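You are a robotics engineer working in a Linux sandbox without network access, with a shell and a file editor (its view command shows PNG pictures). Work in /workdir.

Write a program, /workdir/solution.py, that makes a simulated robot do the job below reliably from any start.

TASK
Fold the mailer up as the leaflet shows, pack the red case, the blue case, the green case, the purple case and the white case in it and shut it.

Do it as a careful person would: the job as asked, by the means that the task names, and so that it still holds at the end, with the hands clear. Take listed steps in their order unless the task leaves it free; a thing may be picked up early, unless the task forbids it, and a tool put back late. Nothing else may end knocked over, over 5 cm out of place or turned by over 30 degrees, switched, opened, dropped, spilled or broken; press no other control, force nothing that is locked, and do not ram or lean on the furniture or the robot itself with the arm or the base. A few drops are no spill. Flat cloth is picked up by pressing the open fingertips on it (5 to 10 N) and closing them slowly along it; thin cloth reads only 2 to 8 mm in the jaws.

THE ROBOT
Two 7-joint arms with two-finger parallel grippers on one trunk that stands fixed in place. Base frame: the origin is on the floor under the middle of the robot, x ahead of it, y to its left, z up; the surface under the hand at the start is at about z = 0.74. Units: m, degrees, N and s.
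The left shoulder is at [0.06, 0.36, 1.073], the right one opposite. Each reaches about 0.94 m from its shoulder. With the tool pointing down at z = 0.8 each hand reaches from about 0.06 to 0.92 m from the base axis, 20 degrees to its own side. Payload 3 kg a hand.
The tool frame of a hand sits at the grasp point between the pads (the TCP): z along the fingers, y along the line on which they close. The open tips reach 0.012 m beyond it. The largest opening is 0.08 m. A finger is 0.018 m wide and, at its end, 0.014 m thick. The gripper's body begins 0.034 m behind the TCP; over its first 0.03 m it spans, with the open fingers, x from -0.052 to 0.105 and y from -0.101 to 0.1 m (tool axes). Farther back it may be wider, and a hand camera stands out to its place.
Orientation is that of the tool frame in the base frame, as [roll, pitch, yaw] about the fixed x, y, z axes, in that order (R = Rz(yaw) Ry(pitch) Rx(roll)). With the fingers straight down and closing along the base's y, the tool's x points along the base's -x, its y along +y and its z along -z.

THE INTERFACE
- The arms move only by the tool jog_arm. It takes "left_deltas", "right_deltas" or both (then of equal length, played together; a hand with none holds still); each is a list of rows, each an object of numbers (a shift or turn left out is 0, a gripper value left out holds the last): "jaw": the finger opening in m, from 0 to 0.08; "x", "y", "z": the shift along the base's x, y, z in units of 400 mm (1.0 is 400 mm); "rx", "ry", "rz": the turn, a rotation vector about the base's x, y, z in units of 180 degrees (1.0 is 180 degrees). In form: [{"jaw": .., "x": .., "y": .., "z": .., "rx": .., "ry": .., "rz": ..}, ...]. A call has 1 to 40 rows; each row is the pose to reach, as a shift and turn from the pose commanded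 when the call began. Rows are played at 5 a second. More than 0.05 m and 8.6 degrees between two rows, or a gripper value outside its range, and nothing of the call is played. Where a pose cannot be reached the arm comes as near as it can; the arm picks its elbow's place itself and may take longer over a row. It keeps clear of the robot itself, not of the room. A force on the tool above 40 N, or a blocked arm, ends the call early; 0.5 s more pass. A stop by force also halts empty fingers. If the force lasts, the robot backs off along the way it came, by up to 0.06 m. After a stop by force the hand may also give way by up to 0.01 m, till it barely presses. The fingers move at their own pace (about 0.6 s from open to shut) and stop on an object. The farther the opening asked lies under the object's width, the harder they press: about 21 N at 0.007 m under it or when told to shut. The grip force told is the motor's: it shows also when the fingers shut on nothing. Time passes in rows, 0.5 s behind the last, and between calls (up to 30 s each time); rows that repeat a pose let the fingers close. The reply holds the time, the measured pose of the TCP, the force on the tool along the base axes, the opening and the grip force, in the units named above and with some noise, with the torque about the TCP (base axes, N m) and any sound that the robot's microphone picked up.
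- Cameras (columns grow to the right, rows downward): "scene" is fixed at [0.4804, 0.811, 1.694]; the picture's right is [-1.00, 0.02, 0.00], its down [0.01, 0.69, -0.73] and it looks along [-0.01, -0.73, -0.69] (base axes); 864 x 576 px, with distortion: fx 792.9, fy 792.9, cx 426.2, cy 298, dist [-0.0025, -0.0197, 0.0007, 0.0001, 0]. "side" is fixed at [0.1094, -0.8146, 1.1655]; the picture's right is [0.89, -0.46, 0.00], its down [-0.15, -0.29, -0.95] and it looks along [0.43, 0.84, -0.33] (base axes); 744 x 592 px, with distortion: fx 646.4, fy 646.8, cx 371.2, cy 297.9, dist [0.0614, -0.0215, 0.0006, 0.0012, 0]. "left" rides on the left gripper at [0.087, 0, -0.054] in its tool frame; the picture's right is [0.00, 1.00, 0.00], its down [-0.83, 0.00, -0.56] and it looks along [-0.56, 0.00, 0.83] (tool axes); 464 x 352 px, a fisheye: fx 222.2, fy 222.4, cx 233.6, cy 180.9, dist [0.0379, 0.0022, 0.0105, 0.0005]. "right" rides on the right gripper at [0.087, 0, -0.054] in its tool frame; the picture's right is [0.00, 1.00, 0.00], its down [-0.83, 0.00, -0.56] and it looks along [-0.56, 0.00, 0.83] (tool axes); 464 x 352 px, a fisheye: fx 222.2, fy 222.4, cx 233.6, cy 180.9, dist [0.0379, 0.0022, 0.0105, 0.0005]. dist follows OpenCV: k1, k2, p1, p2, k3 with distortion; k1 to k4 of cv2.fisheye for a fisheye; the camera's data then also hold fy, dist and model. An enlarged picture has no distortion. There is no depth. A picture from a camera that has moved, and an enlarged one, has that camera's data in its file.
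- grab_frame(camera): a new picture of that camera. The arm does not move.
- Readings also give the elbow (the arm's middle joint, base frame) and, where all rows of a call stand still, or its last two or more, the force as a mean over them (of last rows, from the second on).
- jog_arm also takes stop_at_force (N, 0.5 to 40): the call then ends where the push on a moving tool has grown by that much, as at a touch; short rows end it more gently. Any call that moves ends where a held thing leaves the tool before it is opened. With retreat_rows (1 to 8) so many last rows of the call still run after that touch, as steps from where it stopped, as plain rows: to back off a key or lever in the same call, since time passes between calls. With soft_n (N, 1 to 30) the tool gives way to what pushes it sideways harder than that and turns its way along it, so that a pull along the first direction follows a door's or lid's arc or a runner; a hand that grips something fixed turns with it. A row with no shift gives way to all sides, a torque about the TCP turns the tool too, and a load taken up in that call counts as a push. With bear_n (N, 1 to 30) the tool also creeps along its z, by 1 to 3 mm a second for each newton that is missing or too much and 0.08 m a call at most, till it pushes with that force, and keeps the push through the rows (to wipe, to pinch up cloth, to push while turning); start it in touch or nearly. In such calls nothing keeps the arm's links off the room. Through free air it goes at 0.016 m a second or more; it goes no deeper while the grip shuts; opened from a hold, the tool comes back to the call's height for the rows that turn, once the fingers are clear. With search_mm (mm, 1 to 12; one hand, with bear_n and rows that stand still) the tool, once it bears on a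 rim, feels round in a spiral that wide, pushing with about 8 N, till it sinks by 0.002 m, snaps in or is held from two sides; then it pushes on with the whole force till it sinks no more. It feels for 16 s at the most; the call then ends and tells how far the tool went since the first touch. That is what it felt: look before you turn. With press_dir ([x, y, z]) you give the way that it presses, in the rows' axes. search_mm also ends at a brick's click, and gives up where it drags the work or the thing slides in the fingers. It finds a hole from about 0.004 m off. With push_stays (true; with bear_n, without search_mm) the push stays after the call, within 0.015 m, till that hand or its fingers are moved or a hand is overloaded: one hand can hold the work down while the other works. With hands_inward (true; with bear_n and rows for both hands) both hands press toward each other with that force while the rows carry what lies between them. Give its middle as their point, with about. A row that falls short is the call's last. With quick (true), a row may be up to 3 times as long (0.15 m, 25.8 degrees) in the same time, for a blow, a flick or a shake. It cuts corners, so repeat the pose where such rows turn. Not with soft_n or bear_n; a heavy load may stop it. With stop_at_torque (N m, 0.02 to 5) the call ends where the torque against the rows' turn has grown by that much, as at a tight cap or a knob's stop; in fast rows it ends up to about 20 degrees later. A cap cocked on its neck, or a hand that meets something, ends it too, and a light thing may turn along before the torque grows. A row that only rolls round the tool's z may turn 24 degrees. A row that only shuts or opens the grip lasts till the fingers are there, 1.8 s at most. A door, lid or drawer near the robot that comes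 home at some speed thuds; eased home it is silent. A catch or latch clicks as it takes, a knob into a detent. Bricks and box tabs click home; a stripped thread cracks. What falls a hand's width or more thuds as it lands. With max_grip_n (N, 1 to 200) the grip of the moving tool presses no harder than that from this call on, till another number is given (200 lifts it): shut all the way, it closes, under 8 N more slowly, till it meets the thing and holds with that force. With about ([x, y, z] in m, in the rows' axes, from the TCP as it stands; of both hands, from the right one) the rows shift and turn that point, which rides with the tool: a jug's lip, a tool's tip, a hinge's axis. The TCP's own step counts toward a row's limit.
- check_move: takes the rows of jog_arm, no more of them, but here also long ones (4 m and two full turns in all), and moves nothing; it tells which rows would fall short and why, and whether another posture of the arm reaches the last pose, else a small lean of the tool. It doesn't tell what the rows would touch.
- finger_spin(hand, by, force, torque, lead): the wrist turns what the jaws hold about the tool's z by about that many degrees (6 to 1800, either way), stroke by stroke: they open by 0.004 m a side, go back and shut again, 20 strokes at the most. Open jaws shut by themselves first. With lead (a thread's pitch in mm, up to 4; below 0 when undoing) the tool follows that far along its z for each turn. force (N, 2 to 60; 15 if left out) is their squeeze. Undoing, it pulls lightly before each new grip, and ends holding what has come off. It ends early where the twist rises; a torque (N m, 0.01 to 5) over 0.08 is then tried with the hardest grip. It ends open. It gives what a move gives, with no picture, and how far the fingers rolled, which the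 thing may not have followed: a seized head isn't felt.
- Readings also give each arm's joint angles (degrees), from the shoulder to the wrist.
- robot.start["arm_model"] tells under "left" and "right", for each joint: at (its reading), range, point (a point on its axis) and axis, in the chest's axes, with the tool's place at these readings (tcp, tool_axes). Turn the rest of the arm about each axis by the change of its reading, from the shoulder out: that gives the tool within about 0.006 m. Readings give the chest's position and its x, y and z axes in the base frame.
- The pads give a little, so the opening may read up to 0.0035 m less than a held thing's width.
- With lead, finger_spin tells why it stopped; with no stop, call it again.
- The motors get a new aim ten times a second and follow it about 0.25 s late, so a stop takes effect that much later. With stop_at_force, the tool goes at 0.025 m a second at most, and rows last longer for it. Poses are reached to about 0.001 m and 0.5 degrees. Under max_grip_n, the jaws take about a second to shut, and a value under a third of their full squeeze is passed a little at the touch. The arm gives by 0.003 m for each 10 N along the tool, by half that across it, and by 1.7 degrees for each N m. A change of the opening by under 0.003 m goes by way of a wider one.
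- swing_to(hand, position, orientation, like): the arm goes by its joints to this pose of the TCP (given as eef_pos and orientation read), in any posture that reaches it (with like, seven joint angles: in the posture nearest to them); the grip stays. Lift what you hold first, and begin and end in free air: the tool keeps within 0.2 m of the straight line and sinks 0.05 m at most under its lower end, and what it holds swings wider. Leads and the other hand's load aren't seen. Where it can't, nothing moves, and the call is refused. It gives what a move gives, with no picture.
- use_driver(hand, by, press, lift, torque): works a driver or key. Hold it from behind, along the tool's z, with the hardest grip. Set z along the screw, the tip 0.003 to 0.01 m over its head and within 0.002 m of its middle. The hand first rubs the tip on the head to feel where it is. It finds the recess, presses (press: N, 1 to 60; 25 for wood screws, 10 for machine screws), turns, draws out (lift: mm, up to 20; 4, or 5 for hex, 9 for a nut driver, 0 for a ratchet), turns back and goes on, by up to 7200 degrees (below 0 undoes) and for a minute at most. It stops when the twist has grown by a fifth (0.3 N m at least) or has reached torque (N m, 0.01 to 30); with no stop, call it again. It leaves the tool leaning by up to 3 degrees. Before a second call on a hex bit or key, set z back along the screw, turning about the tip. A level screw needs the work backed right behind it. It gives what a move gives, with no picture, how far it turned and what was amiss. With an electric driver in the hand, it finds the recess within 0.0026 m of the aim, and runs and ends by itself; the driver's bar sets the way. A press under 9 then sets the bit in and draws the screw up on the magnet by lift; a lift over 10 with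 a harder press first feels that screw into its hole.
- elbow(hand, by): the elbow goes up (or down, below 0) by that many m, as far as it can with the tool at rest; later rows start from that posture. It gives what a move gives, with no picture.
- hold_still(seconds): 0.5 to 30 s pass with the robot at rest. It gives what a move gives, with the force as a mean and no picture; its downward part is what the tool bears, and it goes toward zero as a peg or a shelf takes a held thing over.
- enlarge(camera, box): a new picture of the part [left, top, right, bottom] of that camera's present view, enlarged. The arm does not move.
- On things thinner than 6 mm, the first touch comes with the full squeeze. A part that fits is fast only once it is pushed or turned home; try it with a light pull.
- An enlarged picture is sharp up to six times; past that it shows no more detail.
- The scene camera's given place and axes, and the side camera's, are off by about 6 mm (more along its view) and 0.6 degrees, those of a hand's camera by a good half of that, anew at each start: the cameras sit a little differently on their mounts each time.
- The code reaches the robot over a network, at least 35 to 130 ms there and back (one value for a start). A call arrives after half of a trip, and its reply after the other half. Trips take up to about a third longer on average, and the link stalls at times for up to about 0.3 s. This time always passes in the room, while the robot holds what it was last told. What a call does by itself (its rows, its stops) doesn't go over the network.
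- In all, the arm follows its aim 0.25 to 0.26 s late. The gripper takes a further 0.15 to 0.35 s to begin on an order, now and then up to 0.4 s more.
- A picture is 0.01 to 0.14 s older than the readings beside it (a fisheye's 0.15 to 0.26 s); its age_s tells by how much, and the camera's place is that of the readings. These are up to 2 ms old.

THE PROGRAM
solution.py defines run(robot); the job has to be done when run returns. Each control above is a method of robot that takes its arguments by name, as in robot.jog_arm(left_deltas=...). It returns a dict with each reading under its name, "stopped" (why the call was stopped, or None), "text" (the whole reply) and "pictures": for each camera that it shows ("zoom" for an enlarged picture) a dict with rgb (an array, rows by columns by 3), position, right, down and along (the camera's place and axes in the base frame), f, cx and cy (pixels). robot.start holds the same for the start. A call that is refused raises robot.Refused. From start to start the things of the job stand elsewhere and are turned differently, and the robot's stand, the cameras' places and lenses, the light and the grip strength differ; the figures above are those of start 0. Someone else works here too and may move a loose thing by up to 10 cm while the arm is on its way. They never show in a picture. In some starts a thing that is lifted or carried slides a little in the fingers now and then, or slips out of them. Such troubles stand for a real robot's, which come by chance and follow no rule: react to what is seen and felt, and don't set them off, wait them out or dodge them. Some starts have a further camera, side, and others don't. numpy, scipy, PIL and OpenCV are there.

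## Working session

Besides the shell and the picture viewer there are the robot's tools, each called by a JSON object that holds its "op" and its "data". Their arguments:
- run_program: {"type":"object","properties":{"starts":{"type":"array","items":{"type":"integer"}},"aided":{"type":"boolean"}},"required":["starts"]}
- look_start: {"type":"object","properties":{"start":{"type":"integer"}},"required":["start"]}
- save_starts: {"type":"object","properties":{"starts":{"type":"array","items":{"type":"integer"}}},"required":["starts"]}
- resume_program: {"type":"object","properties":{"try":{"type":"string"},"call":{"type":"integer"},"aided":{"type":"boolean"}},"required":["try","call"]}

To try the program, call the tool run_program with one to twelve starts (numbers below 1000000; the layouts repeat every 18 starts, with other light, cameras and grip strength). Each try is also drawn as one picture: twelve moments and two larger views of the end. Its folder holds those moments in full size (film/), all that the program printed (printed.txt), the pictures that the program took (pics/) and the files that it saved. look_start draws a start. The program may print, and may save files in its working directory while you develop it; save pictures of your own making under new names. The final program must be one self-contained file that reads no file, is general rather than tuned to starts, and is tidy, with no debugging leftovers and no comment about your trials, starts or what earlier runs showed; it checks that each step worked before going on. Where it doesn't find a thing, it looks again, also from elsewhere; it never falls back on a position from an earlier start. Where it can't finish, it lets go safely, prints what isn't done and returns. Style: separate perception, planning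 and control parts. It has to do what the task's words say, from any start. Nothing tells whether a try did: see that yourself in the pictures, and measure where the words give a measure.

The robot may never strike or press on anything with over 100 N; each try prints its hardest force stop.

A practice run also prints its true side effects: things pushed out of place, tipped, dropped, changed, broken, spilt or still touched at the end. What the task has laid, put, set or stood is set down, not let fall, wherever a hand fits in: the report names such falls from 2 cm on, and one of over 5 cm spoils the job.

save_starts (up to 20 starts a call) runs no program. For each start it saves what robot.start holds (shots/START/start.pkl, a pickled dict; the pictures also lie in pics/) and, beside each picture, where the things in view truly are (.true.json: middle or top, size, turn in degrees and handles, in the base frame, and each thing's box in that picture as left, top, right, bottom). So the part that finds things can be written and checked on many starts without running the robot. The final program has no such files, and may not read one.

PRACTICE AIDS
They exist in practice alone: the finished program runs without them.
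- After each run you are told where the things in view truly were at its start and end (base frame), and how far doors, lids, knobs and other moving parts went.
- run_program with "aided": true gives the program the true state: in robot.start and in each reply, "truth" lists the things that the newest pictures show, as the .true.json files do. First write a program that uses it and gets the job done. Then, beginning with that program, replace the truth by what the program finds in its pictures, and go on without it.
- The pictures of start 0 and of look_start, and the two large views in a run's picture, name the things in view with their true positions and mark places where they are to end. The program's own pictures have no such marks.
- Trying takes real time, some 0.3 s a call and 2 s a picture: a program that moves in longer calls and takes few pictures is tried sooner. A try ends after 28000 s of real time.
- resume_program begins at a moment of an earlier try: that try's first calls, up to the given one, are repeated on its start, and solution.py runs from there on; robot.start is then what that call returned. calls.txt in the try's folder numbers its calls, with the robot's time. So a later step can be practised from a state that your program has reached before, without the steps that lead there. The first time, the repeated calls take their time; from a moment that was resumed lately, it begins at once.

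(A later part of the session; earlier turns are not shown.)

View /workdir/v/scenes0.png

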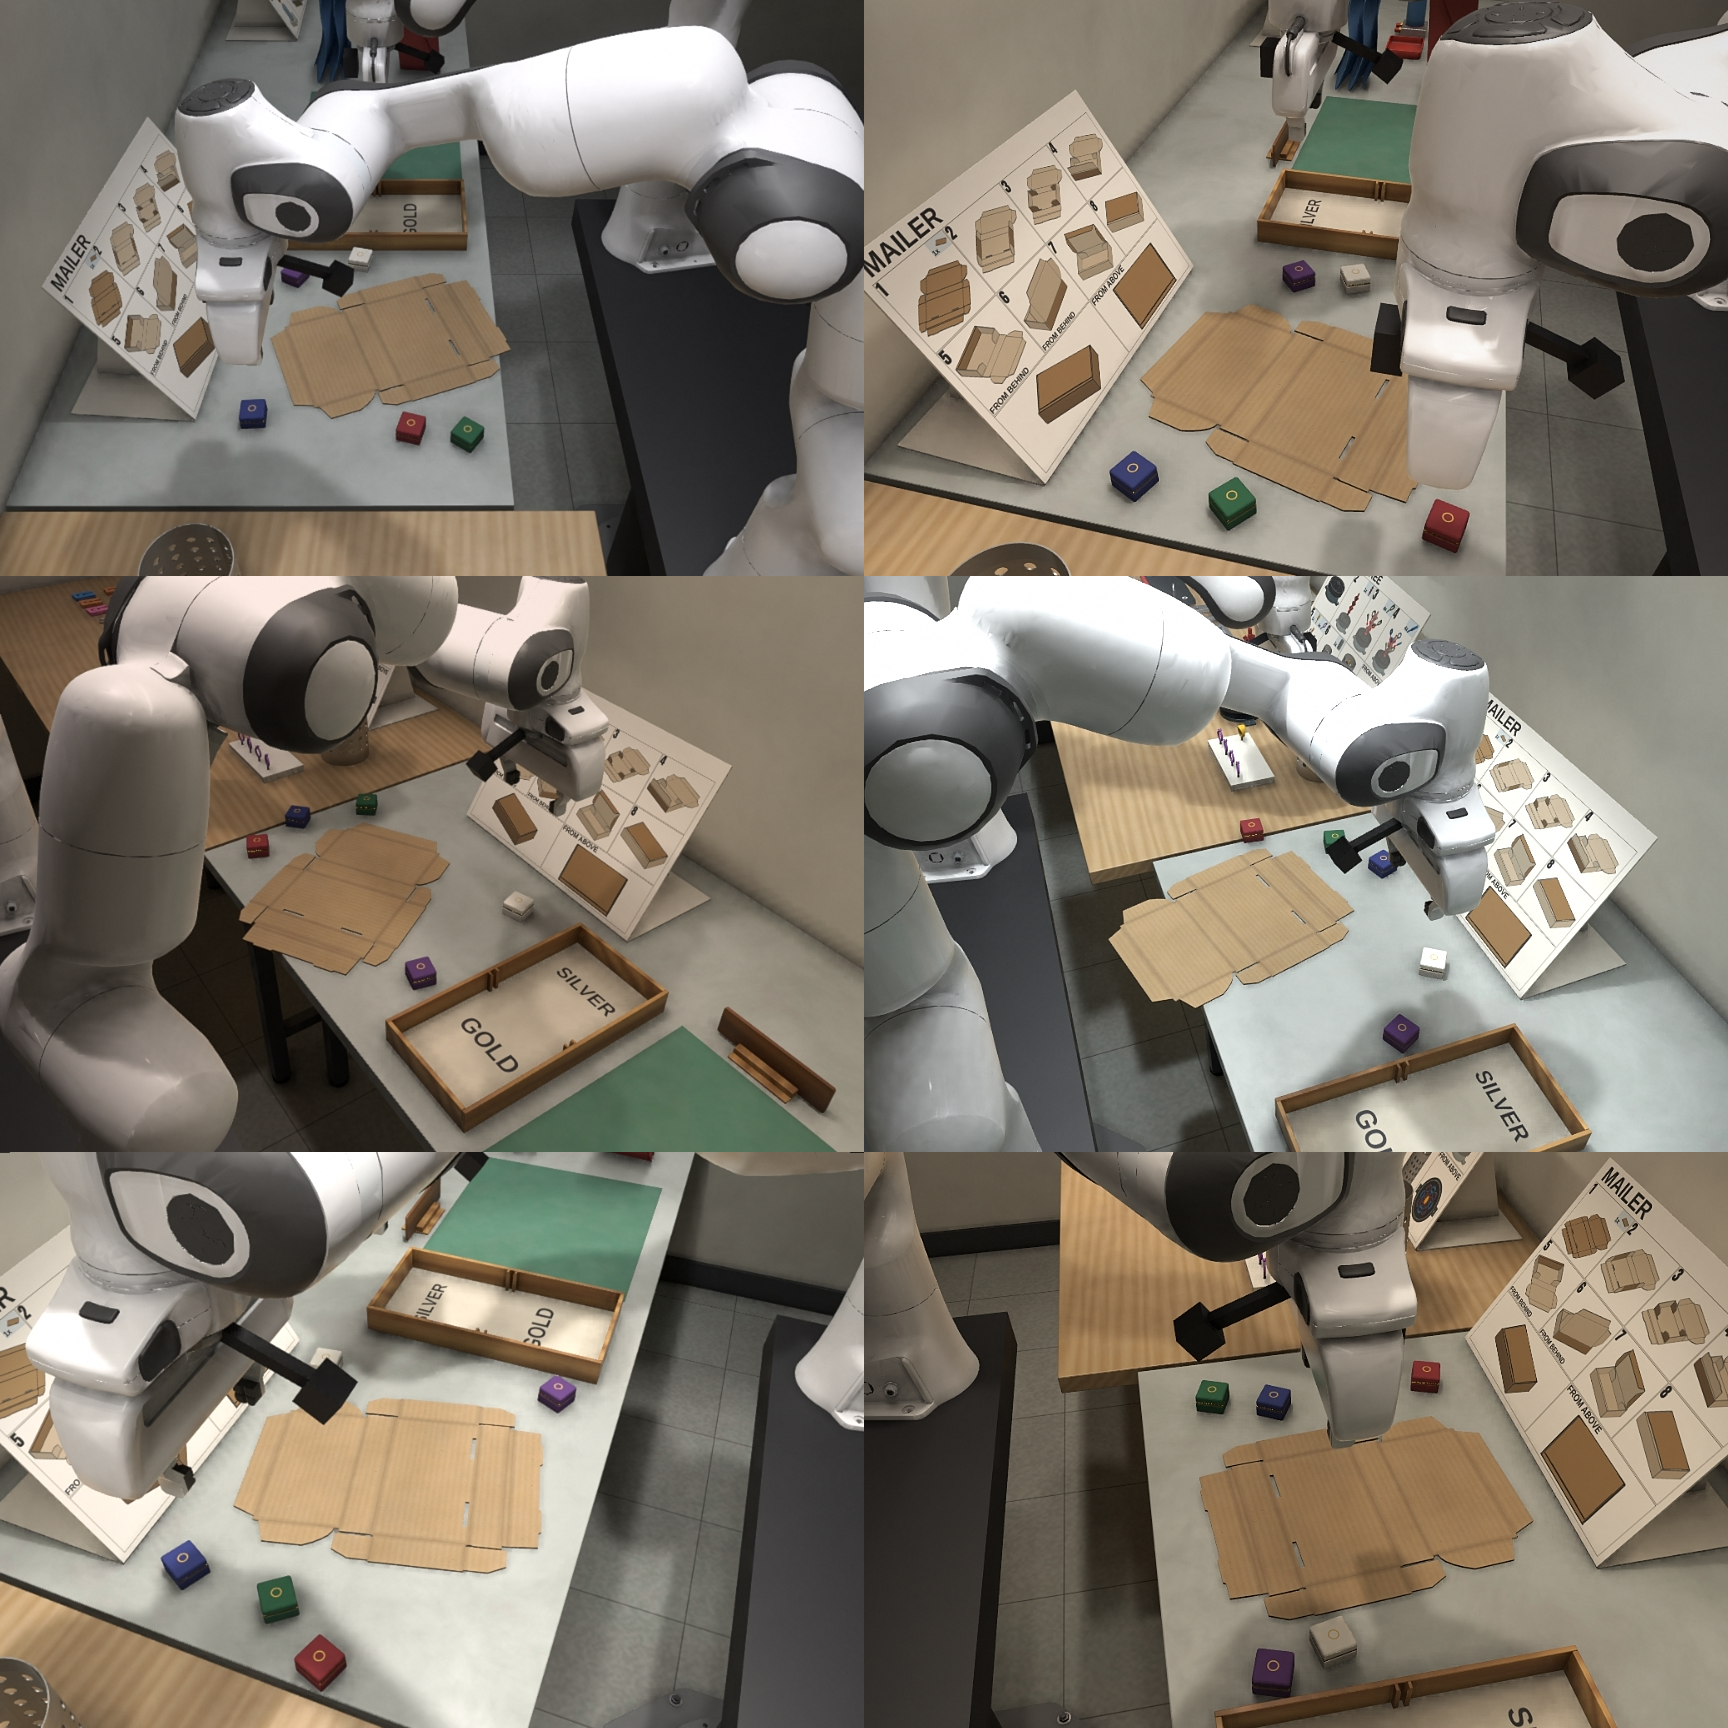

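```bash
cd /workdir; ls; ls dev; cat mk; cat show; cat dev/lib.py
```

```text
dev
mk
pics
runs
shots
show
solution.py
start0
v
e1.py
e10.py
e11.py
e12.py
e13.py
e14.py
e15.py
e16.py
e17.py
e18.py
e19.py
e2.py
e20.py
e21.py
e22.py
e23.py
e24.py
e25.py
e26.py
e27.py
e28.py
e29.py
e3.py
e30.py
e31.py
e32.py
e4.py
e5.py
e6.py
e7.py
e8.py
e9.py
lay.py
lib.py
rect.py
steps.py
#!/bin/bash
cat /workdir/dev/lib.py "$@" > /workdir/solution.py
#!/usr/bin/env python3
import sys,glob,os,cv2,numpy as np
d=sorted(glob.glob('/workdir/runs/*'),key=lambda x:int(os.path.basename(x).split('_')[0]))[-1] if len(sys.argv)<2 or sys.argv[1]=='-' else glob.glob('/workdir/runs/'+sys.argv[1]+'*')[0]
print(d)
for f in glob.glob(d+'/**/log.txt',recursive=True): print(open(f).read())
fs=sorted(glob.glob(d+'/**/s_*.png',recursive=True))
if fs:
    cols=2 if len(fs)<=4 else 3 if len(fs)<=9 else 4
    w={2:700,3:520,4:420}[cols];h=w*3//4-20
    ims=[cv2.resize(cv2.imread(f),(w,h),interpolation=cv2.INTER_AREA) for f in fs]
    while len(ims)%cols: ims.append(np.zeros_like(ims[0]))
    cv2.imwrite('/workdir/v/m.png',np.vstack([np.hstack(ims[i:i+cols]) for i in range(0,len(ims),cols)]))
import numpy as np, cv2, json
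from scipy.spatial.transform import Rotation as Rot, Slerp
np.set_printoptions(precision=1, suppress=True, linewidth=200)
LOG=open('log.txt','w')
def log(*a):
    print(*a,file=LOG); LOG.flush()
def rot(axis,deg):
    a=np.array({'x':(1,0,0),'y':(0,1,0),'z':(0,0,1)}.get(axis,axis) if isinstance(axis,str) else axis,float)
    return Rot.from_rotvec(a/np.linalg.norm(a)*np.radians(deg)).as_matrix()
def tool(cam_az,lean=0,roll=0):
    """fingers down, camera toward azimuth cam_az; lean>0: body leans toward the camera side; roll>0: body leans toward +y tool"""
    R=rot('z',cam_az)@np.diag([1.,-1,-1])
    return R@rot('y',-lean)@rot('x',roll)
class B:
    def __init__(s,robot):
        s.robot=robot; s.r=robot.start if 'left_eef_pos' in robot.start else robot.hold_still(seconds=0.5); s.cmd={}; s.jaw={}; s.th={}
        s.o=np.zeros(3); s.M=np.eye(3)
        s.take(s.r)
        for h in('left','right'): s.sync(h); s.jaw[h]=None
    def take(s,r):
        s.r={**s.r,**r}
        s.now={t['name']:t for t in r.get('truth') or []}
        s.th.update(s.now); return r
    def meas(s,h):
        return np.array(s.r[h+'_eef_pos'])*1000, Rot.from_euler('xyz',s.r[h+'_orientation'],degrees=True).as_matrix()
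    def sync(s,h): s.cmd[h]=s.meas(h)
    def frame(s,c=None,yaw=None):
        m=s.th.get('mailer')
        if c is None: c=np.array(m['centre'][:2])*1000; yaw=m['yaw']
        s.o=np.array([c[0],c[1],740.]); s.M=rot('z',yaw)
    def cur(s,h):
        p,R=s.cmd[h]; return s.M.T@(p-s.o), s.M.T@R
    def at(s,h):
        p,R=s.meas(h); return s.M.T@(p-s.o), s.M.T@R
    def force(s,h): return s.M.T@np.array(s.r[h+'_wrist_force'])
    def go(s,left=None,right=None,step=40,ang=8,**kw):
        """each hand: list of (p,R[,jaw]) in the work frame, mm"""
        W={h:w for h,w in(('left',left),('right',right)) if w is not None}
        for h in W:
            if isinstance(W[h],tuple): W[h]=[W[h]]
        n=max(len(w) for w in W.values())
        rows={h:[] for h in W}; last={h:s.cmd[h] for h in W}
        for i in range(n):
            tg={};k=1
            for h,w in W.items():
                e=w[min(i,len(w)-1)]
                p=last[h][0] if e[0] is None else s.o+s.M@np.array(e[0],float); R=last[h][1] if e[1] is None else s.M@e[1]
                rv=Rot.from_matrix(R@last[h][1].T).as_rotvec()
                k=max(k,int(np.ceil(np.linalg.norm(p-last[h][0])/step-1e-6)),int(np.ceil(np.degrees(np.linalg.norm(rv))/ang-1e-6)))
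                tg[h]=(p,R,rv,e[2] if len(e)>2 else None)
            for h,(p,R,rv,j) in tg.items():
                for q in range(1,k+1):
                    rows[h].append((last[h][0]+(p-last[h][0])*q/k,Rot.from_rotvec(rv*q/k).as_matrix()@last[h][1],j))
                last[h]=(p,R)
        N=len(next(iter(rows.values())))
        for a in range(0,N,40):
            args={}
            for h in rows:
                p0,R0=s.cmd[h]; L=[]
                for p,R,j in rows[h][a:a+40]:
                    d=(p-p0)/400; v=Rot.from_matrix(R@R0.T).as_rotvec()/np.pi
                    row=dict(x=d[0],y=d[1],z=d[2],rx=v[0],ry=v[1],rz=v[2])
                    if j is not None: row['jaw']=j/1000
                    L.append({k:float(x) for k,x in row.items()})
                args[h+'_deltas']=L
            r=s.take(s.robot.jog_arm(**args,**kw))
            extra=[l for l in r['text'].split('\n') if not l.startswith(('left_','right_','time:','chest','left joints','right joints','stops so far'))]
            extra=[l[:160] for l in extra if 'as much as was asked' not in l and l.strip()]
            if extra: log('   !',extra)
            for h in rows:
                if 'out of reach' in r['text']: r['stopped']=r['stopped'] or 'reach'
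                if r['stopped'] or 'bear_n' in kw or 'soft_n' in kw: s.sync(h)
                else: s.cmd[h]=rows[h][a:a+40][-1][:2]
            if r['stopped']: return r['stopped']
        return None
    def rel(s,h,d,**kw):
        p,R=s.cur(h); return s.go(**{h:(p+np.array(d),R)},**kw)
    def grip(s,h,j,**kw): return s.go(**{h:(None,None,j)},**kw)
    def still(s,t=0.6): return s.take(s.robot.hold_still(seconds=t))
    def angles(s):
        return ' '.join(f"{''.join(w[0] for w in n.split()[1:])}={t['now']:.0f}" for n,t in sorted(s.now.items()) if 'now' in t and n.startswith('mailer') and abs(t['now'])>=1 and (not getattr(s,'only',None) or any(k in n for k in s.only)))
    def st(s,tag='',hands=('left','right')):
        o=f"{tag} t={s.r['time']:.0f}"
        for h in hands: o+=f" |{h[0]} {s.at(h)[0]} F{s.force(h)} j{s.r[h+'_opening']*1000:.1f}"
        m=s.now.get('mailer')
        if m: o+=f" |M{s.M.T@(np.array(m['centre'])*1000-s.o)} {m['yaw']} t{m['tilt']}"
        log(o,'|',s.angles())
    def snap(s,name,cam='scene',at=(0,0,20),size=300):
        c=s.robot.start['pictures'][cam] if cam in s.robot.start.get('pictures',{}) else s.cam(cam)
        d=(s.o+s.M@np.array(at,float))/1000-c['position']; z=d@c['along']
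        u=c['cx']+c['f']*(d@c['right'])/z; v=c['cy']+c['f']*(d@c['down'])/z
        H,Wd=c['rgb'].shape[:2]; w=c['f']*size/2000/z; hh=w*H/Wd
        u=np.clip(u,w,Wd-w); v=np.clip(v,hh,H-hh)
        r=s.take(s.robot.enlarge(camera=cam,box=[int(u-w),int(v-hh),int(u+w),int(v+hh)]))
        s.save(name,r['pictures']['zoom']['rgb'])
    def cam(s,cam):
        s.cams=getattr(s,'cams',{})
        if cam not in s.cams: s.cams[cam]=s.take(s.robot.grab_frame(camera=cam))['pictures'][cam]
        return s.cams[cam]
    def pic(s,name,cam):
        p=s.take(s.robot.grab_frame(camera=cam))['pictures'][cam]; s.save(name,p['rgb']); return p
    def save(s,name,rgb):
        s.n=getattr(s,'n',0)+1
        im=np.ascontiguousarray(rgb[...,::-1]); cv2.putText(im,name,(5,22),0,0.7,(0,255,255),2)
        cv2.imwrite(f's_{s.n:02d}.png',im)
    def hold(s,h,n=20,**kw):
        s.go(**{h:[(None,None)]*6},bear_n=n,push_stays=True,**kw)
```

```bash
cd /workdir; cat dev/steps.py
```

```text
HAND={1:'right',-1:'left'}
def slab(s,lean=0,roll=0): return tool(0 if s>0 else 180,lean,roll)
def wdir(b,v): return [float(x) for x in b.M@np.array(v,float)]
def fl(b,h,z=110):
    p,R=b.at(h); b.sync(h); b.go(**{h:((p[0],p[1],z),R)}); b.sync(h)
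def pin(b,s,x,y,lean=6,n=28,R=None):
    h=HAND[s]; R=slab(s,lean) if R is None else R
    z=15+9.2*np.sin(np.radians(lean))
    b.go(**{h:[((x,y,90),R,0),((x,y,z+8),R),((x,y,z+2.5),R)]})
    b.go(**{h:((x,y,8),R)},step=1,stop_at_force=2)
    b.hold(h,n,press_dir=[0,0,-1]); b.st('pin',[h])
def lower(b,h,p,R,jaw=0):
    p=np.array(p,float)
    b.go(**{h:[(p+(0,0,70),R,jaw),(p+(0,0,20),R),(p+(0,0,15),R)]})
    b.go(**{h:(p+(0,0,9),R)},step=.6,stop_at_force=2)
def pry(b,h,inw,L,top=50,n=13):
    inw=np.array(inw,float); p,R=b.cur(h); p=p+(0,0,.3); up=np.array([0,0,1.]); d=8
    for k in range(5):
        p=p+inw*d
        b.go(**{h:[(p,R)]*3},step=1.2)
        f=-b.force(h)@inw
        if f>n-2: break
        d=min((n-f)/2.5,4)
    b.st(' push',[h]); c=b.at(h)[0]; pre=(p-c)@inw; log(' pre',pre)
    W=[]
    for t in list(np.arange(1,10,1))+list(np.arange(10,top+.1,2.5)):
        a=np.radians(t); r=L-pre*(1-.4*t/top)
        W.append((p+inw*(L-pre-r*np.cos(a))+up*r*np.sin(a),R))
    b.go(**{h:W}); b.st(' rise',[h])
    return p-inw*pre
def tipfor(th,H=96.5,L=37.5,over=9,r=28,w=9.2):
    a=np.radians(th); u=np.array([np.cos(a),np.sin(a)]); n=np.array([np.sin(a),-np.cos(a)])
    if th<=90:
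        C=np.array([H,1.4])+L*u+1.4*n; E=C-(0,over); E[1]=max(E[1],1)
    else: E=np.array([H,1.4])+r*u+1.4*n
    return np.array([E[0]+w,0,E[1]+12.2])
def side(b,s,dwell=15):
    h=HAND[s]; R=slab(s); m=np.array([s,1,1])
    lower(b,h,(s*148,0,0),R); pin(b,-s,-s*45,0)
    c=pry(b,h,(-s,0,0),37.5); dx=np.array([c[0]*s-143.2,0,0]); log('dx',dx)
    b.go(**{h:[((s*148,0,34),R)]},step=8); b.st(' free',[h])
    b.go(**{h:[((tipfor(15)+dx+(4,0,1))*m,R)]+[((tipfor(t)+dx-(1.5,0,0))*m,R) for t in np.arange(20,132,5)]+[((tipfor(135)+dx-(1,0,.5))*m,R)]*3}); b.st(' over',[h])
    b.still(dwell)
    b.go(**{h:[((tipfor(t)+dx+(2,0,0))*m,R) for t in np.arange(130,60,-10)]+[((s*135,0,45),R),((s*135,0,90),R)]}); b.st(' side',[h])
def earpt(th,r=36,z=27):
    a=np.radians(th); u=np.array([-np.sin(a),-np.cos(a)]); n=np.array([np.cos(a),-np.sin(a)])
    c=np.array([9.2*np.clip(n[0]*3,-1,1),14.7*np.clip(n[1]*3,-1,1)])
    k=np.array([9.2*np.sign(n[0]),14.7*np.sign(n[1])])
    q=np.array([99,-53.5])+r*u+1.4*n+c+n*((k-c)@n)
    return np.array([q[0],q[1],z])
def ear(b,s,f,top=150,dwell=4):
    h=HAND[s]; R=slab(s); m=np.array([s,-f,1]); r=30
    def pt(t): return (earpt(t,r,41)+(3,0,0))*m
    p=pt(0)+(12*s,0,0)
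    b.go(**{h:[(p+(0,0,50),R,0),(p,R)]+[(pt(t),R) for t in np.arange(0,top+1,7.5)]+[(pt(top),R)]*3}); b.st(' earover',[h])
    b.still(dwell)
    b.go(**{h:[(pt(t),R) for t in np.arange(top,70,-15)]+[(pt(70)+(0,0,50),R)]}); b.st(' ear',[h])
def pin2(b,h,p,R,jaw=0,n=28):
    x,y=p; z=15
    b.go(**{h:[((x,y,100),R,jaw),((x,y,z+8),R),((x,y,z+2.5),R)]})
    b.go(**{h:((x,y,8),R)},step=.8,stop_at_force=2)
    b.hold(h,n,press_dir=[0,0,-1]); b.st('pin',[h])
class Edge:
    """poses of a hand whose two fingertips' front faces work on an edge; u = advance along inw from E, z = tip height"""
    def __init__(s,E,inw,J,cam_in=False,first=1):
        s.E=np.array([E[0],E[1],0.]); s.n=np.array([inw[0],inw[1],0.]); s.t=np.cross([0,0,1.],s.n)*first; s.J=J; s.S=J+26
        az=np.degrees(np.arctan2(s.n[1],s.n[0])); s.R0=tool(az if cam_in else az+180); s.first=first
    def pose(s,uA,zA,uB=None,zB=None,lean=0):
        uB=uA if uB is None else uB; zB=zA if zB is None else zB
        up=np.array([0,0,1.]); side=np.cross(up,s.n)
        Q=rot('z',-s.first*np.degrees(np.arcsin((uA-uB)/s.S)))@rot(s.n,s.first*np.degrees(np.arcsin((zA-zB)/s.S)))@rot(side,-lean)
        mid=s.E+s.n*(uA+uB)/2+up*(zA+zB)/2
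        return (mid+Q@(-9.2*s.n+12.2*up),Q@s.R0,s.J)
def gait(b,h,e,L,n=9,lift=10,lead=4):
    p,R,J=e.pose(-5,0,-5-lead,0); lower(b,h,p*(1,1,0),R,J); z0=b.cur(h)[0][2]-12.2; b.st('low',[h])
    u=-5; d=7
    for k in range(5):
        u+=d; b.go(**{h:[e.pose(u,.3,u-lead,.3)]*3},step=1.2)
        f=-b.force(h)@e.n
        if f>n-1.5: break
        d=min((n-f)/2.2,4)
    b.st(' push u=%.1f'%u,[h]); pre=(b.cur(h)[0]-b.at(h)[0])@e.n
    adv=lambda z: L-np.sqrt(L*L-z*z)
    b.go(**{h:[e.pose(u+adv(z),z,u+adv(z)-lead,.8) for z in np.arange(1,lift+.1,1)]}); b.st(' lifted',[h])
    u1=u+adv(lift)
    b.go(**{h:[e.pose(u1,lift,u1+k,.8) for k in np.arange(-lead,.1,1)]+[e.pose(u1-k,lift,u1,.8) for k in np.arange(1,lead+.1,1)]}); b.st(' swapped',[h])
    b.go(**{h:[e.pose(u1-lead,z,u1,.8) for z in np.linspace(lift,.8,4)]+[e.pose(u1-k,.8,u1,.8) for k in (2,0)]}); b.st(' both',[h])
    return u,pre
def dvec(a): return np.array([-np.cos(np.radians(a)),np.sin(np.radians(a))])
def nvec(a): return np.array([-np.sin(np.radians(a)),-np.cos(np.radians(a))])
def chain(fw,wt,iw,r): 
    ps=fw+wt+iw
    return np.array([-56.5,1.4])+36.8*dvec(fw)+7.2*dvec(fw+wt)+r*dvec(ps)+1.4*nvec(ps)
def curl(b,h,e,u0,states,ov=11):
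    def P(fw,wt):
        iw=min(14,wt); ps=fw+wt+iw; F=min(9,200/(42*np.sin(np.radians(wt+iw)))); f=F*-dvec(fw)
        c=chain(fw,wt,iw,35)-(0,ov) if ps<90 else chain(fw,wt,iw,35-ov)
        c=c+f/(1.3,2.5)
        return e.pose(c[0]+135.5+u0,c[1],lean=np.clip((ps-80)*.4,0,22))
    for a,c in zip(states,states[1:]):
        b.go(**{h:[P(*s) for s in np.linspace(a,c,6)[1:]]}); b.st(' curl %s'%(c,),[h])
def fold(b,h,H,out,L,R,top=135,push=13,dwell=15,rise=50,jaw=0):
    H=np.array([H[0],H[1],0.]); out=np.array([out[0],out[1],0.]); up=np.array([0,0,1.])
    lower(b,h,H+out*(L+14),R,jaw)
    c=pry(b,h,-out,L,rise,push); du=(c-H)@out-9.2-L; log('du %.1f'%du)
    def tip(t,d=0):
        q=tipfor(t,0,L,9,L-9); return (H+out*(q[0]+du+d)+up*q[2],R)
    p=b.cur(h)[0]
    b.go(**{h:[(H+out*(L+14+du)+up*(p[2]-4),R)]},step=8); b.st(' free',[h])
    b.go(**{h:[tip(15,4.5)]+[tip(t,-1.5) for t in np.arange(20,91,5)]}); b.st(' 90',[h])
    for t in range(105,top+1,15):
        b.go(**{h:[tip(t-10,-1.5),tip(t-5,-1.5),tip(t,-1.5)]}); b.st(' %d'%t,[h])
        if np.linalg.norm(b.force(h))>18: break
    b.still(dwell)
    b.go(**{h:[tip(a,2) for a in np.arange(t-5,60,-10)]+[(H+out*(L+2)+up*50,R),(H+out*(L+2)+up*100,R)]}); b.st(' folded',[h])
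UP=np.array([0,0,1.])
class Blade:
    """(u,z) of the working tip edge -> hand pose; u outward from the hinge H"""
    def __init__(s,H,out,R,pad=False):
        s.H=np.array([H[0],H[1],0.]); s.out=np.array([out[0],out[1],0.]); s.R=R; s.pad=pad; s.du=0; s.dz=0
    def pose(s,u,z,tilt=None):
        Q=rot(np.cross(UP,s.out),(2.5 if s.pad else 0) if tilt is None else tilt)
        return (s.H+s.out*(u+s.du)+UP*(z+s.dz)+Q@(s.out*(-40 if s.pad else 9.2)+12.2*UP),Q@s.R,80 if s.pad else 0)
def touch(b,h,bl,u):
    p,R,J=bl.pose(u,0); b.go(**{h:[(p+70*UP,R,J),(p+8*UP,R),(p+2.8*UP,R)]})
    b.go(**{h:(p-3*UP,R)},step=.6,stop_at_force=2); bl.dz+=b.at(h)[0][2]-p[2]; b.st(' touch dz %.1f'%bl.dz,[h])
def stroke(b,h,bl,L,u,push,rise,z0=-.3):
    d=6
    for k in range(6):
        u-=d; b.go(**{h:[bl.pose(u,z0)]*3},step=1.5)
        f=b.force(h)@bl.out
        if f>push-2: break
        d=min((push-f)/2.2,4)
    pre=-(b.cur(h)[0]-b.at(h)[0])@bl.out; b.st(' push u %.1f pre %.1f'%(u+pre,pre),[h])
    b.go(**{h:[bl.pose(u-(L-np.sqrt(L*L-z*z))*.9,z) for z in np.arange(1,rise+.1,1)]}); b.st(' rise',[h])
    return u+pre
class Pinch:
    """one finger stands on the card d inside the hinge, the other works on the panel"""
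    def __init__(s,H,out,R,L,d):
        s.H=np.array([H[0],H[1],0.]); s.out=np.array([out[0],out[1],0.]); s.R=R; s.L=L; s.d=d; s.sink=0; s.give=0; s.du=0
    def pose(s,u,z,bite=0):
        u=u+s.du
        v=np.array([u+s.d+13,z-2.8]) if z>2.8 else np.array([u+s.d,z-2.8])
        rho=np.degrees(np.arctan2(v[1],v[0])); J=np.hypot(*v)-(13 if z>2.8 else 0)
        ax=np.cross(s.out,UP); Q=rot(ax,rho)
        p=s.H+s.out*u+UP*(z-s.sink)+Q@(-s.out*J/2+12.2*UP)
        return (p,rot(ax,rho+s.give)@s.R,J-bite)
    def at(s,th,over):
        a=np.radians(th); e=np.array([np.cos(a),np.sin(a)]); n=np.array([np.sin(a),-np.cos(a)]); C=np.array([0,1.4])+s.L*e+1.4*n; P=C
        for _ in range(4):
            rho=np.arctan2(P[1]-2.8,P[0]+s.d+13); w=np.array([-np.sin(rho),np.cos(rho)])
            P=C-over*(w if a<np.pi/2+rho else e); P[1]=max(P[1],.5)
        return P
def gs(b,h): return 'g%.1f M%s'%(b.r[h+'_grasp_force'],b.M.T@np.array(b.r[h+'_moment'])*10)
def crease(b,h,H,out,R,L,d,top,dwell=5,snap=None):
    c=Pinch(H,out,R,L,d); p,Q,J=c.pose(L+5,0)
    b.go(**{h:[(p+80*UP,Q,J),(p+10*UP,Q),(p+3*UP,Q)]})
    b.go(**{h:(p-3*UP,Q)},step=.8,stop_at_force=2); c.sink=p[2]-b.at(h)[0][2]; b.st(' touch %.1f'%c.sink,[h]); s0=c.sink
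    c.sink+=8; c.give=.8
    b.go(**{h:[c.pose(L+5,0)[:2]]*3},step=2); b.st(' press '+gs(b,h),[h])
    c.sink=s0+np.clip(8*24/b.force(h)[2],6,13)
    b.go(**{h:[c.pose(L,0,12)]*5},max_grip_n=15); c.du=b.r[h+'_opening']*1000-(L+d); b.st(' bite du %.1f '%c.du+gs(b,h),[h])
    c.give=1.8
    b.go(**{h:[c.pose(*c.at(t,0))[:2] for t in np.arange(3,36.1,3)]}); b.st(' pry '+gs(b,h),[h])
    if snap: b.snap('pry',*snap)
    u,z=c.at(36,0)
    b.go(**{h:[c.pose(L+2,z)]*3+[c.pose(L+2,z*.5)[:2],c.pose(L+2,.5)[:2]]}); b.st(' free '+gs(b,h),[h])
    last=100; W=[]
    for t in np.arange(12,top+.1,3):
        p,Q,J=c.pose(*c.at(t,np.interp(t,[12,50,90],[5,7,11])),np.interp(t,[12,45,80],[5,4,1.5]))
        if J<last-3.2 or t+3>top: last=J; W.append((p,Q,J))
        else: W.append((p,Q))
        if t in (30,60,90,120,150) or t+3>top:
            b.go(**{h:W}); W=[]; b.st(' %d '%t+gs(b,h),[h])
    if snap: b.snap('over',*snap)
    b.still(dwell)
    p,Q,J=c.pose(*c.at(min(top,100),11)); p2,Q2,J2=c.pose(L*.9,L*.6)
    b.go(**{h:[(p,Q,J)]*2+[(p2,Q2,J2)]*2}); b.st(' back',[h])
    c.sink=s0; c.give=0; p2,Q2,J2=c.pose(L*.9,L*.6)
    b.go(**{h:[(p2+2*UP,Q2),(p2+80*UP,R)]},step=15); b.st(' done',[h])
def drag(b,h,p,R,d):
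    p=np.array([p[0],p[1],15.]); b.go(**{h:[(p+80*UP,R,50),(p+3*UP,R)]})
    b.go(**{h:(p-3*UP,R)},step=.8,stop_at_force=2); p=b.cur(h)[0]-3*UP
    b.go(**{h:[(p,R),(p+d,R)]},step=6); b.st('dragged',[h]); b.go(**{h:[(p+d+5*UP,R),(p+d+90*UP,R)]}); b.frame()
def handle(b,h,x,tilt):
    R=slab(1 if h=='right' else -1); p=np.array([x,-53,27.])
    b.go(**{h:[(p+70*UP,R,30),(p,R)]},step=20); b.go(**{h:[(p,R,0)]*4},max_grip_n=200); b.st('handle '+gs(b,h),[h])
    Q=rot('x',tilt); o=np.array([x,-58,0]); b.go(**{h:(o+Q@(p-o),Q@R)},ang=1.5); b.st('tilted',[h])
def crease2(b,h,H,out,R,L,d,top,dwell=5,snap=None):
    c=Pinch(H,out,R,L,d); p,Q,J=c.pose(L+6,-8); p=p+10*UP
    b.go(**{h:[(p+80*UP,Q,J),(p+20*UP,Q),(p+10*UP,Q),(p,Q)]}); b.st(' over',[h])
    p,Q,J=c.pose(L,-8,12); p=p+10*UP
    b.go(**{h:[(p,Q,J)]*5},max_grip_n=15); c.du=b.r[h+'_opening']*1000-(J+12); b.st(' bite du %.1f '%c.du+gs(b,h),[h])
    if snap: b.snap('bite',*snap)
    W=[]
    for k in np.linspace(0,1,6)[1:]:
        p,Q,J=c.pose(L-k,-8+k*9.5); W.append((p+10*(1-k)*UP,Q))
    b.go(**{h:W}); b.st(' down '+gs(b,h),[h])
    c.sink=8; c.give=1.2; b.go(**{h:[c.pose(L-1,1.5)[:2]]*2},step=2); b.st(' press '+gs(b,h),[h])
    last=100; W=[]
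    for t in np.arange(21,top+.1,3):
        p,Q,J=c.pose(*c.at(t,9),np.interp(t,[20,45,80],[6,4,1.5]))
        if J<last-3.2 or t+3>top: last=J; W.append((p,Q,J))
        else: W.append((p,Q))
        if t in (30,60,90,120,150) or t+3>top:
            b.go(**{h:W}); W=[]; b.st(' %d '%t+gs(b,h),[h])
    if snap: b.snap('over',*snap)
    b.still(dwell)
    p,Q,J=c.pose(*c.at(min(top,90),9)); p2,Q2,J2=c.pose(L*.9,L*.6)
    b.go(**{h:[(p,Q,J)]*2+[(p2,Q2,J2)]*2}); b.st(' back',[h])
    c.sink=0; c.give=0; p2,Q2,J2=c.pose(L*.9,L*.6)
    b.go(**{h:[(p2+2*UP,Q2),(p2+80*UP,R)]},step=15); b.st(' done',[h])
def e2(a): return np.array([np.cos(np.radians(a)),np.sin(np.radians(a))])
def lidpt(bw,l,s=103.3): return np.array([56.5,1.4])+37.5*e2(bw)+s*e2(bw+l)+1.4*e2(bw+l-90)
def padpose(x,y,z,roll,J,s=1):
    Q=rot('x',roll); return (np.array([x,y,z])+Q@np.array([0,-J/2,12.2]),Q@slab(s),J)
def pick(b,h,name,slot,az):
    t=b.th[name]; c=b.M.T@(np.array(t['centre'])*1000-b.o); yaw=t['yaw']-np.degrees(np.arctan2(b.M[1,0],b.M[0,0]))
    a=-90+(yaw+45)%90-45; R=tool(a); p=np.array([c[0],c[1],22])
    b.go(**{h:[(p+90*UP,R,60),(p+30*UP,R)]}); b.take(b.robot.grab_frame(camera=h))
    t=b.th[name]; c2=b.M.T@(np.array(t['centre'])*1000-b.o); log(name,c,c2); p=np.array([c2[0],c2[1],22])
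    b.go(**{h:[(p+30*UP,R),(p,R)]},step=20); b.go(**{h:[(p,R,0)]*4},max_grip_n=200)
    b.go(**{h:[(p+70*UP,R)]}); b.still(1); log([l for l in b.r['text'].split('\n') if 'mean' in l],b.r[h+'_opening'])
    R=tool(az); q=np.array([slot[0],slot[1],25])
    b.go(**{h:[(q+67*UP,R),(q+35*UP,R),(q+4*UP,R)]},step=25); b.go(**{h:(q-3*UP,R)},step=1,stop_at_force=2); b.st('set',[h])
    b.go(**{h:[(None,None,43)]*3+[(q+80*UP,R)]},step=25)
def nosepose(x,bw,l,low=11,roll=0,J=80):
    c=lidpt(bw,l); c=c-2.5*np.clip((80-bw)/50,0,1)*e2(bw+l)
    return padpose(x,c[0],c[1]-low,roll,J)
def cap(x,bw,al,f=None,d=42,r=18,J=80,under=0,sink=0,roll=None):
    ps=180-al; A=lidpt(bw,ps-bw,103.3-d); N=lidpt(bw,ps-bw)-1.4*e2(ps-90)
    Bp=N+r*e2(ps+(f or 103))+1.4*e2(ps+(f or 103)-90); v=A-Bp
    rho=max(0,np.degrees(np.arctan2(v[1],v[0]))) if roll is None else roll
    if f: J=np.hypot(*v)
    p,R,J=padpose(x,A[0],A[1]-sink,rho,J)
    return p,R,J-under
def toppin(b,h,x,lean=20,n=20):
    R=tool(-90,lean); Q=rot('x',lean); p=np.array([x,-57.9,39.6])+Q@np.array([0,-4.5,12.2])
    b.go(**{h:[(p+(0,-10,70),R,0),(p+10*UP,R),(p+4*UP,R)]})
    b.go(**{h:(p-5*UP,R)},step=1,stop_at_force=2); b.st('touch %s'%p,[h])
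    b.hold(h,n,press_dir=[0,0,-1]); b.st('pin',[h])
def nose(al,bw=90): return lidpt(bw,180-al-bw)
def tuckpose(x,al,f,u,D,r=20):
    ps=180-al; A=lidpt(90,ps-90,103.3-D); N=lidpt(90,ps-90)-1.4*e2(ps-90); v=A-(N+r*e2(ps+f)+1.4*e2(ps+f-90))
    p,R,J=padpose(x,A[0],A[1]-2,np.degrees(np.arctan2(v[1],v[0])),np.hypot(*v)); return p,R,J-u
def tuck(x,al,f,r,D,u=0,sink=2):
    ps=180-al; A=lidpt(90,ps-90,103.3-D)-(0,sink); N=lidpt(90,ps-90)-1.4*e2(ps-90); hT=max(0,r-28.2)
    v=A-(N+min(r,28.2)*e2(ps+f)+1.4*e2(ps+f-90)); J=np.sqrt(v@v-hT*hT)
    p,R,J=padpose(x,A[0],A[1],np.degrees(np.arctan2(v[1],v[0])+np.arctan2(hT,J)),J); return p,R,J-u
```

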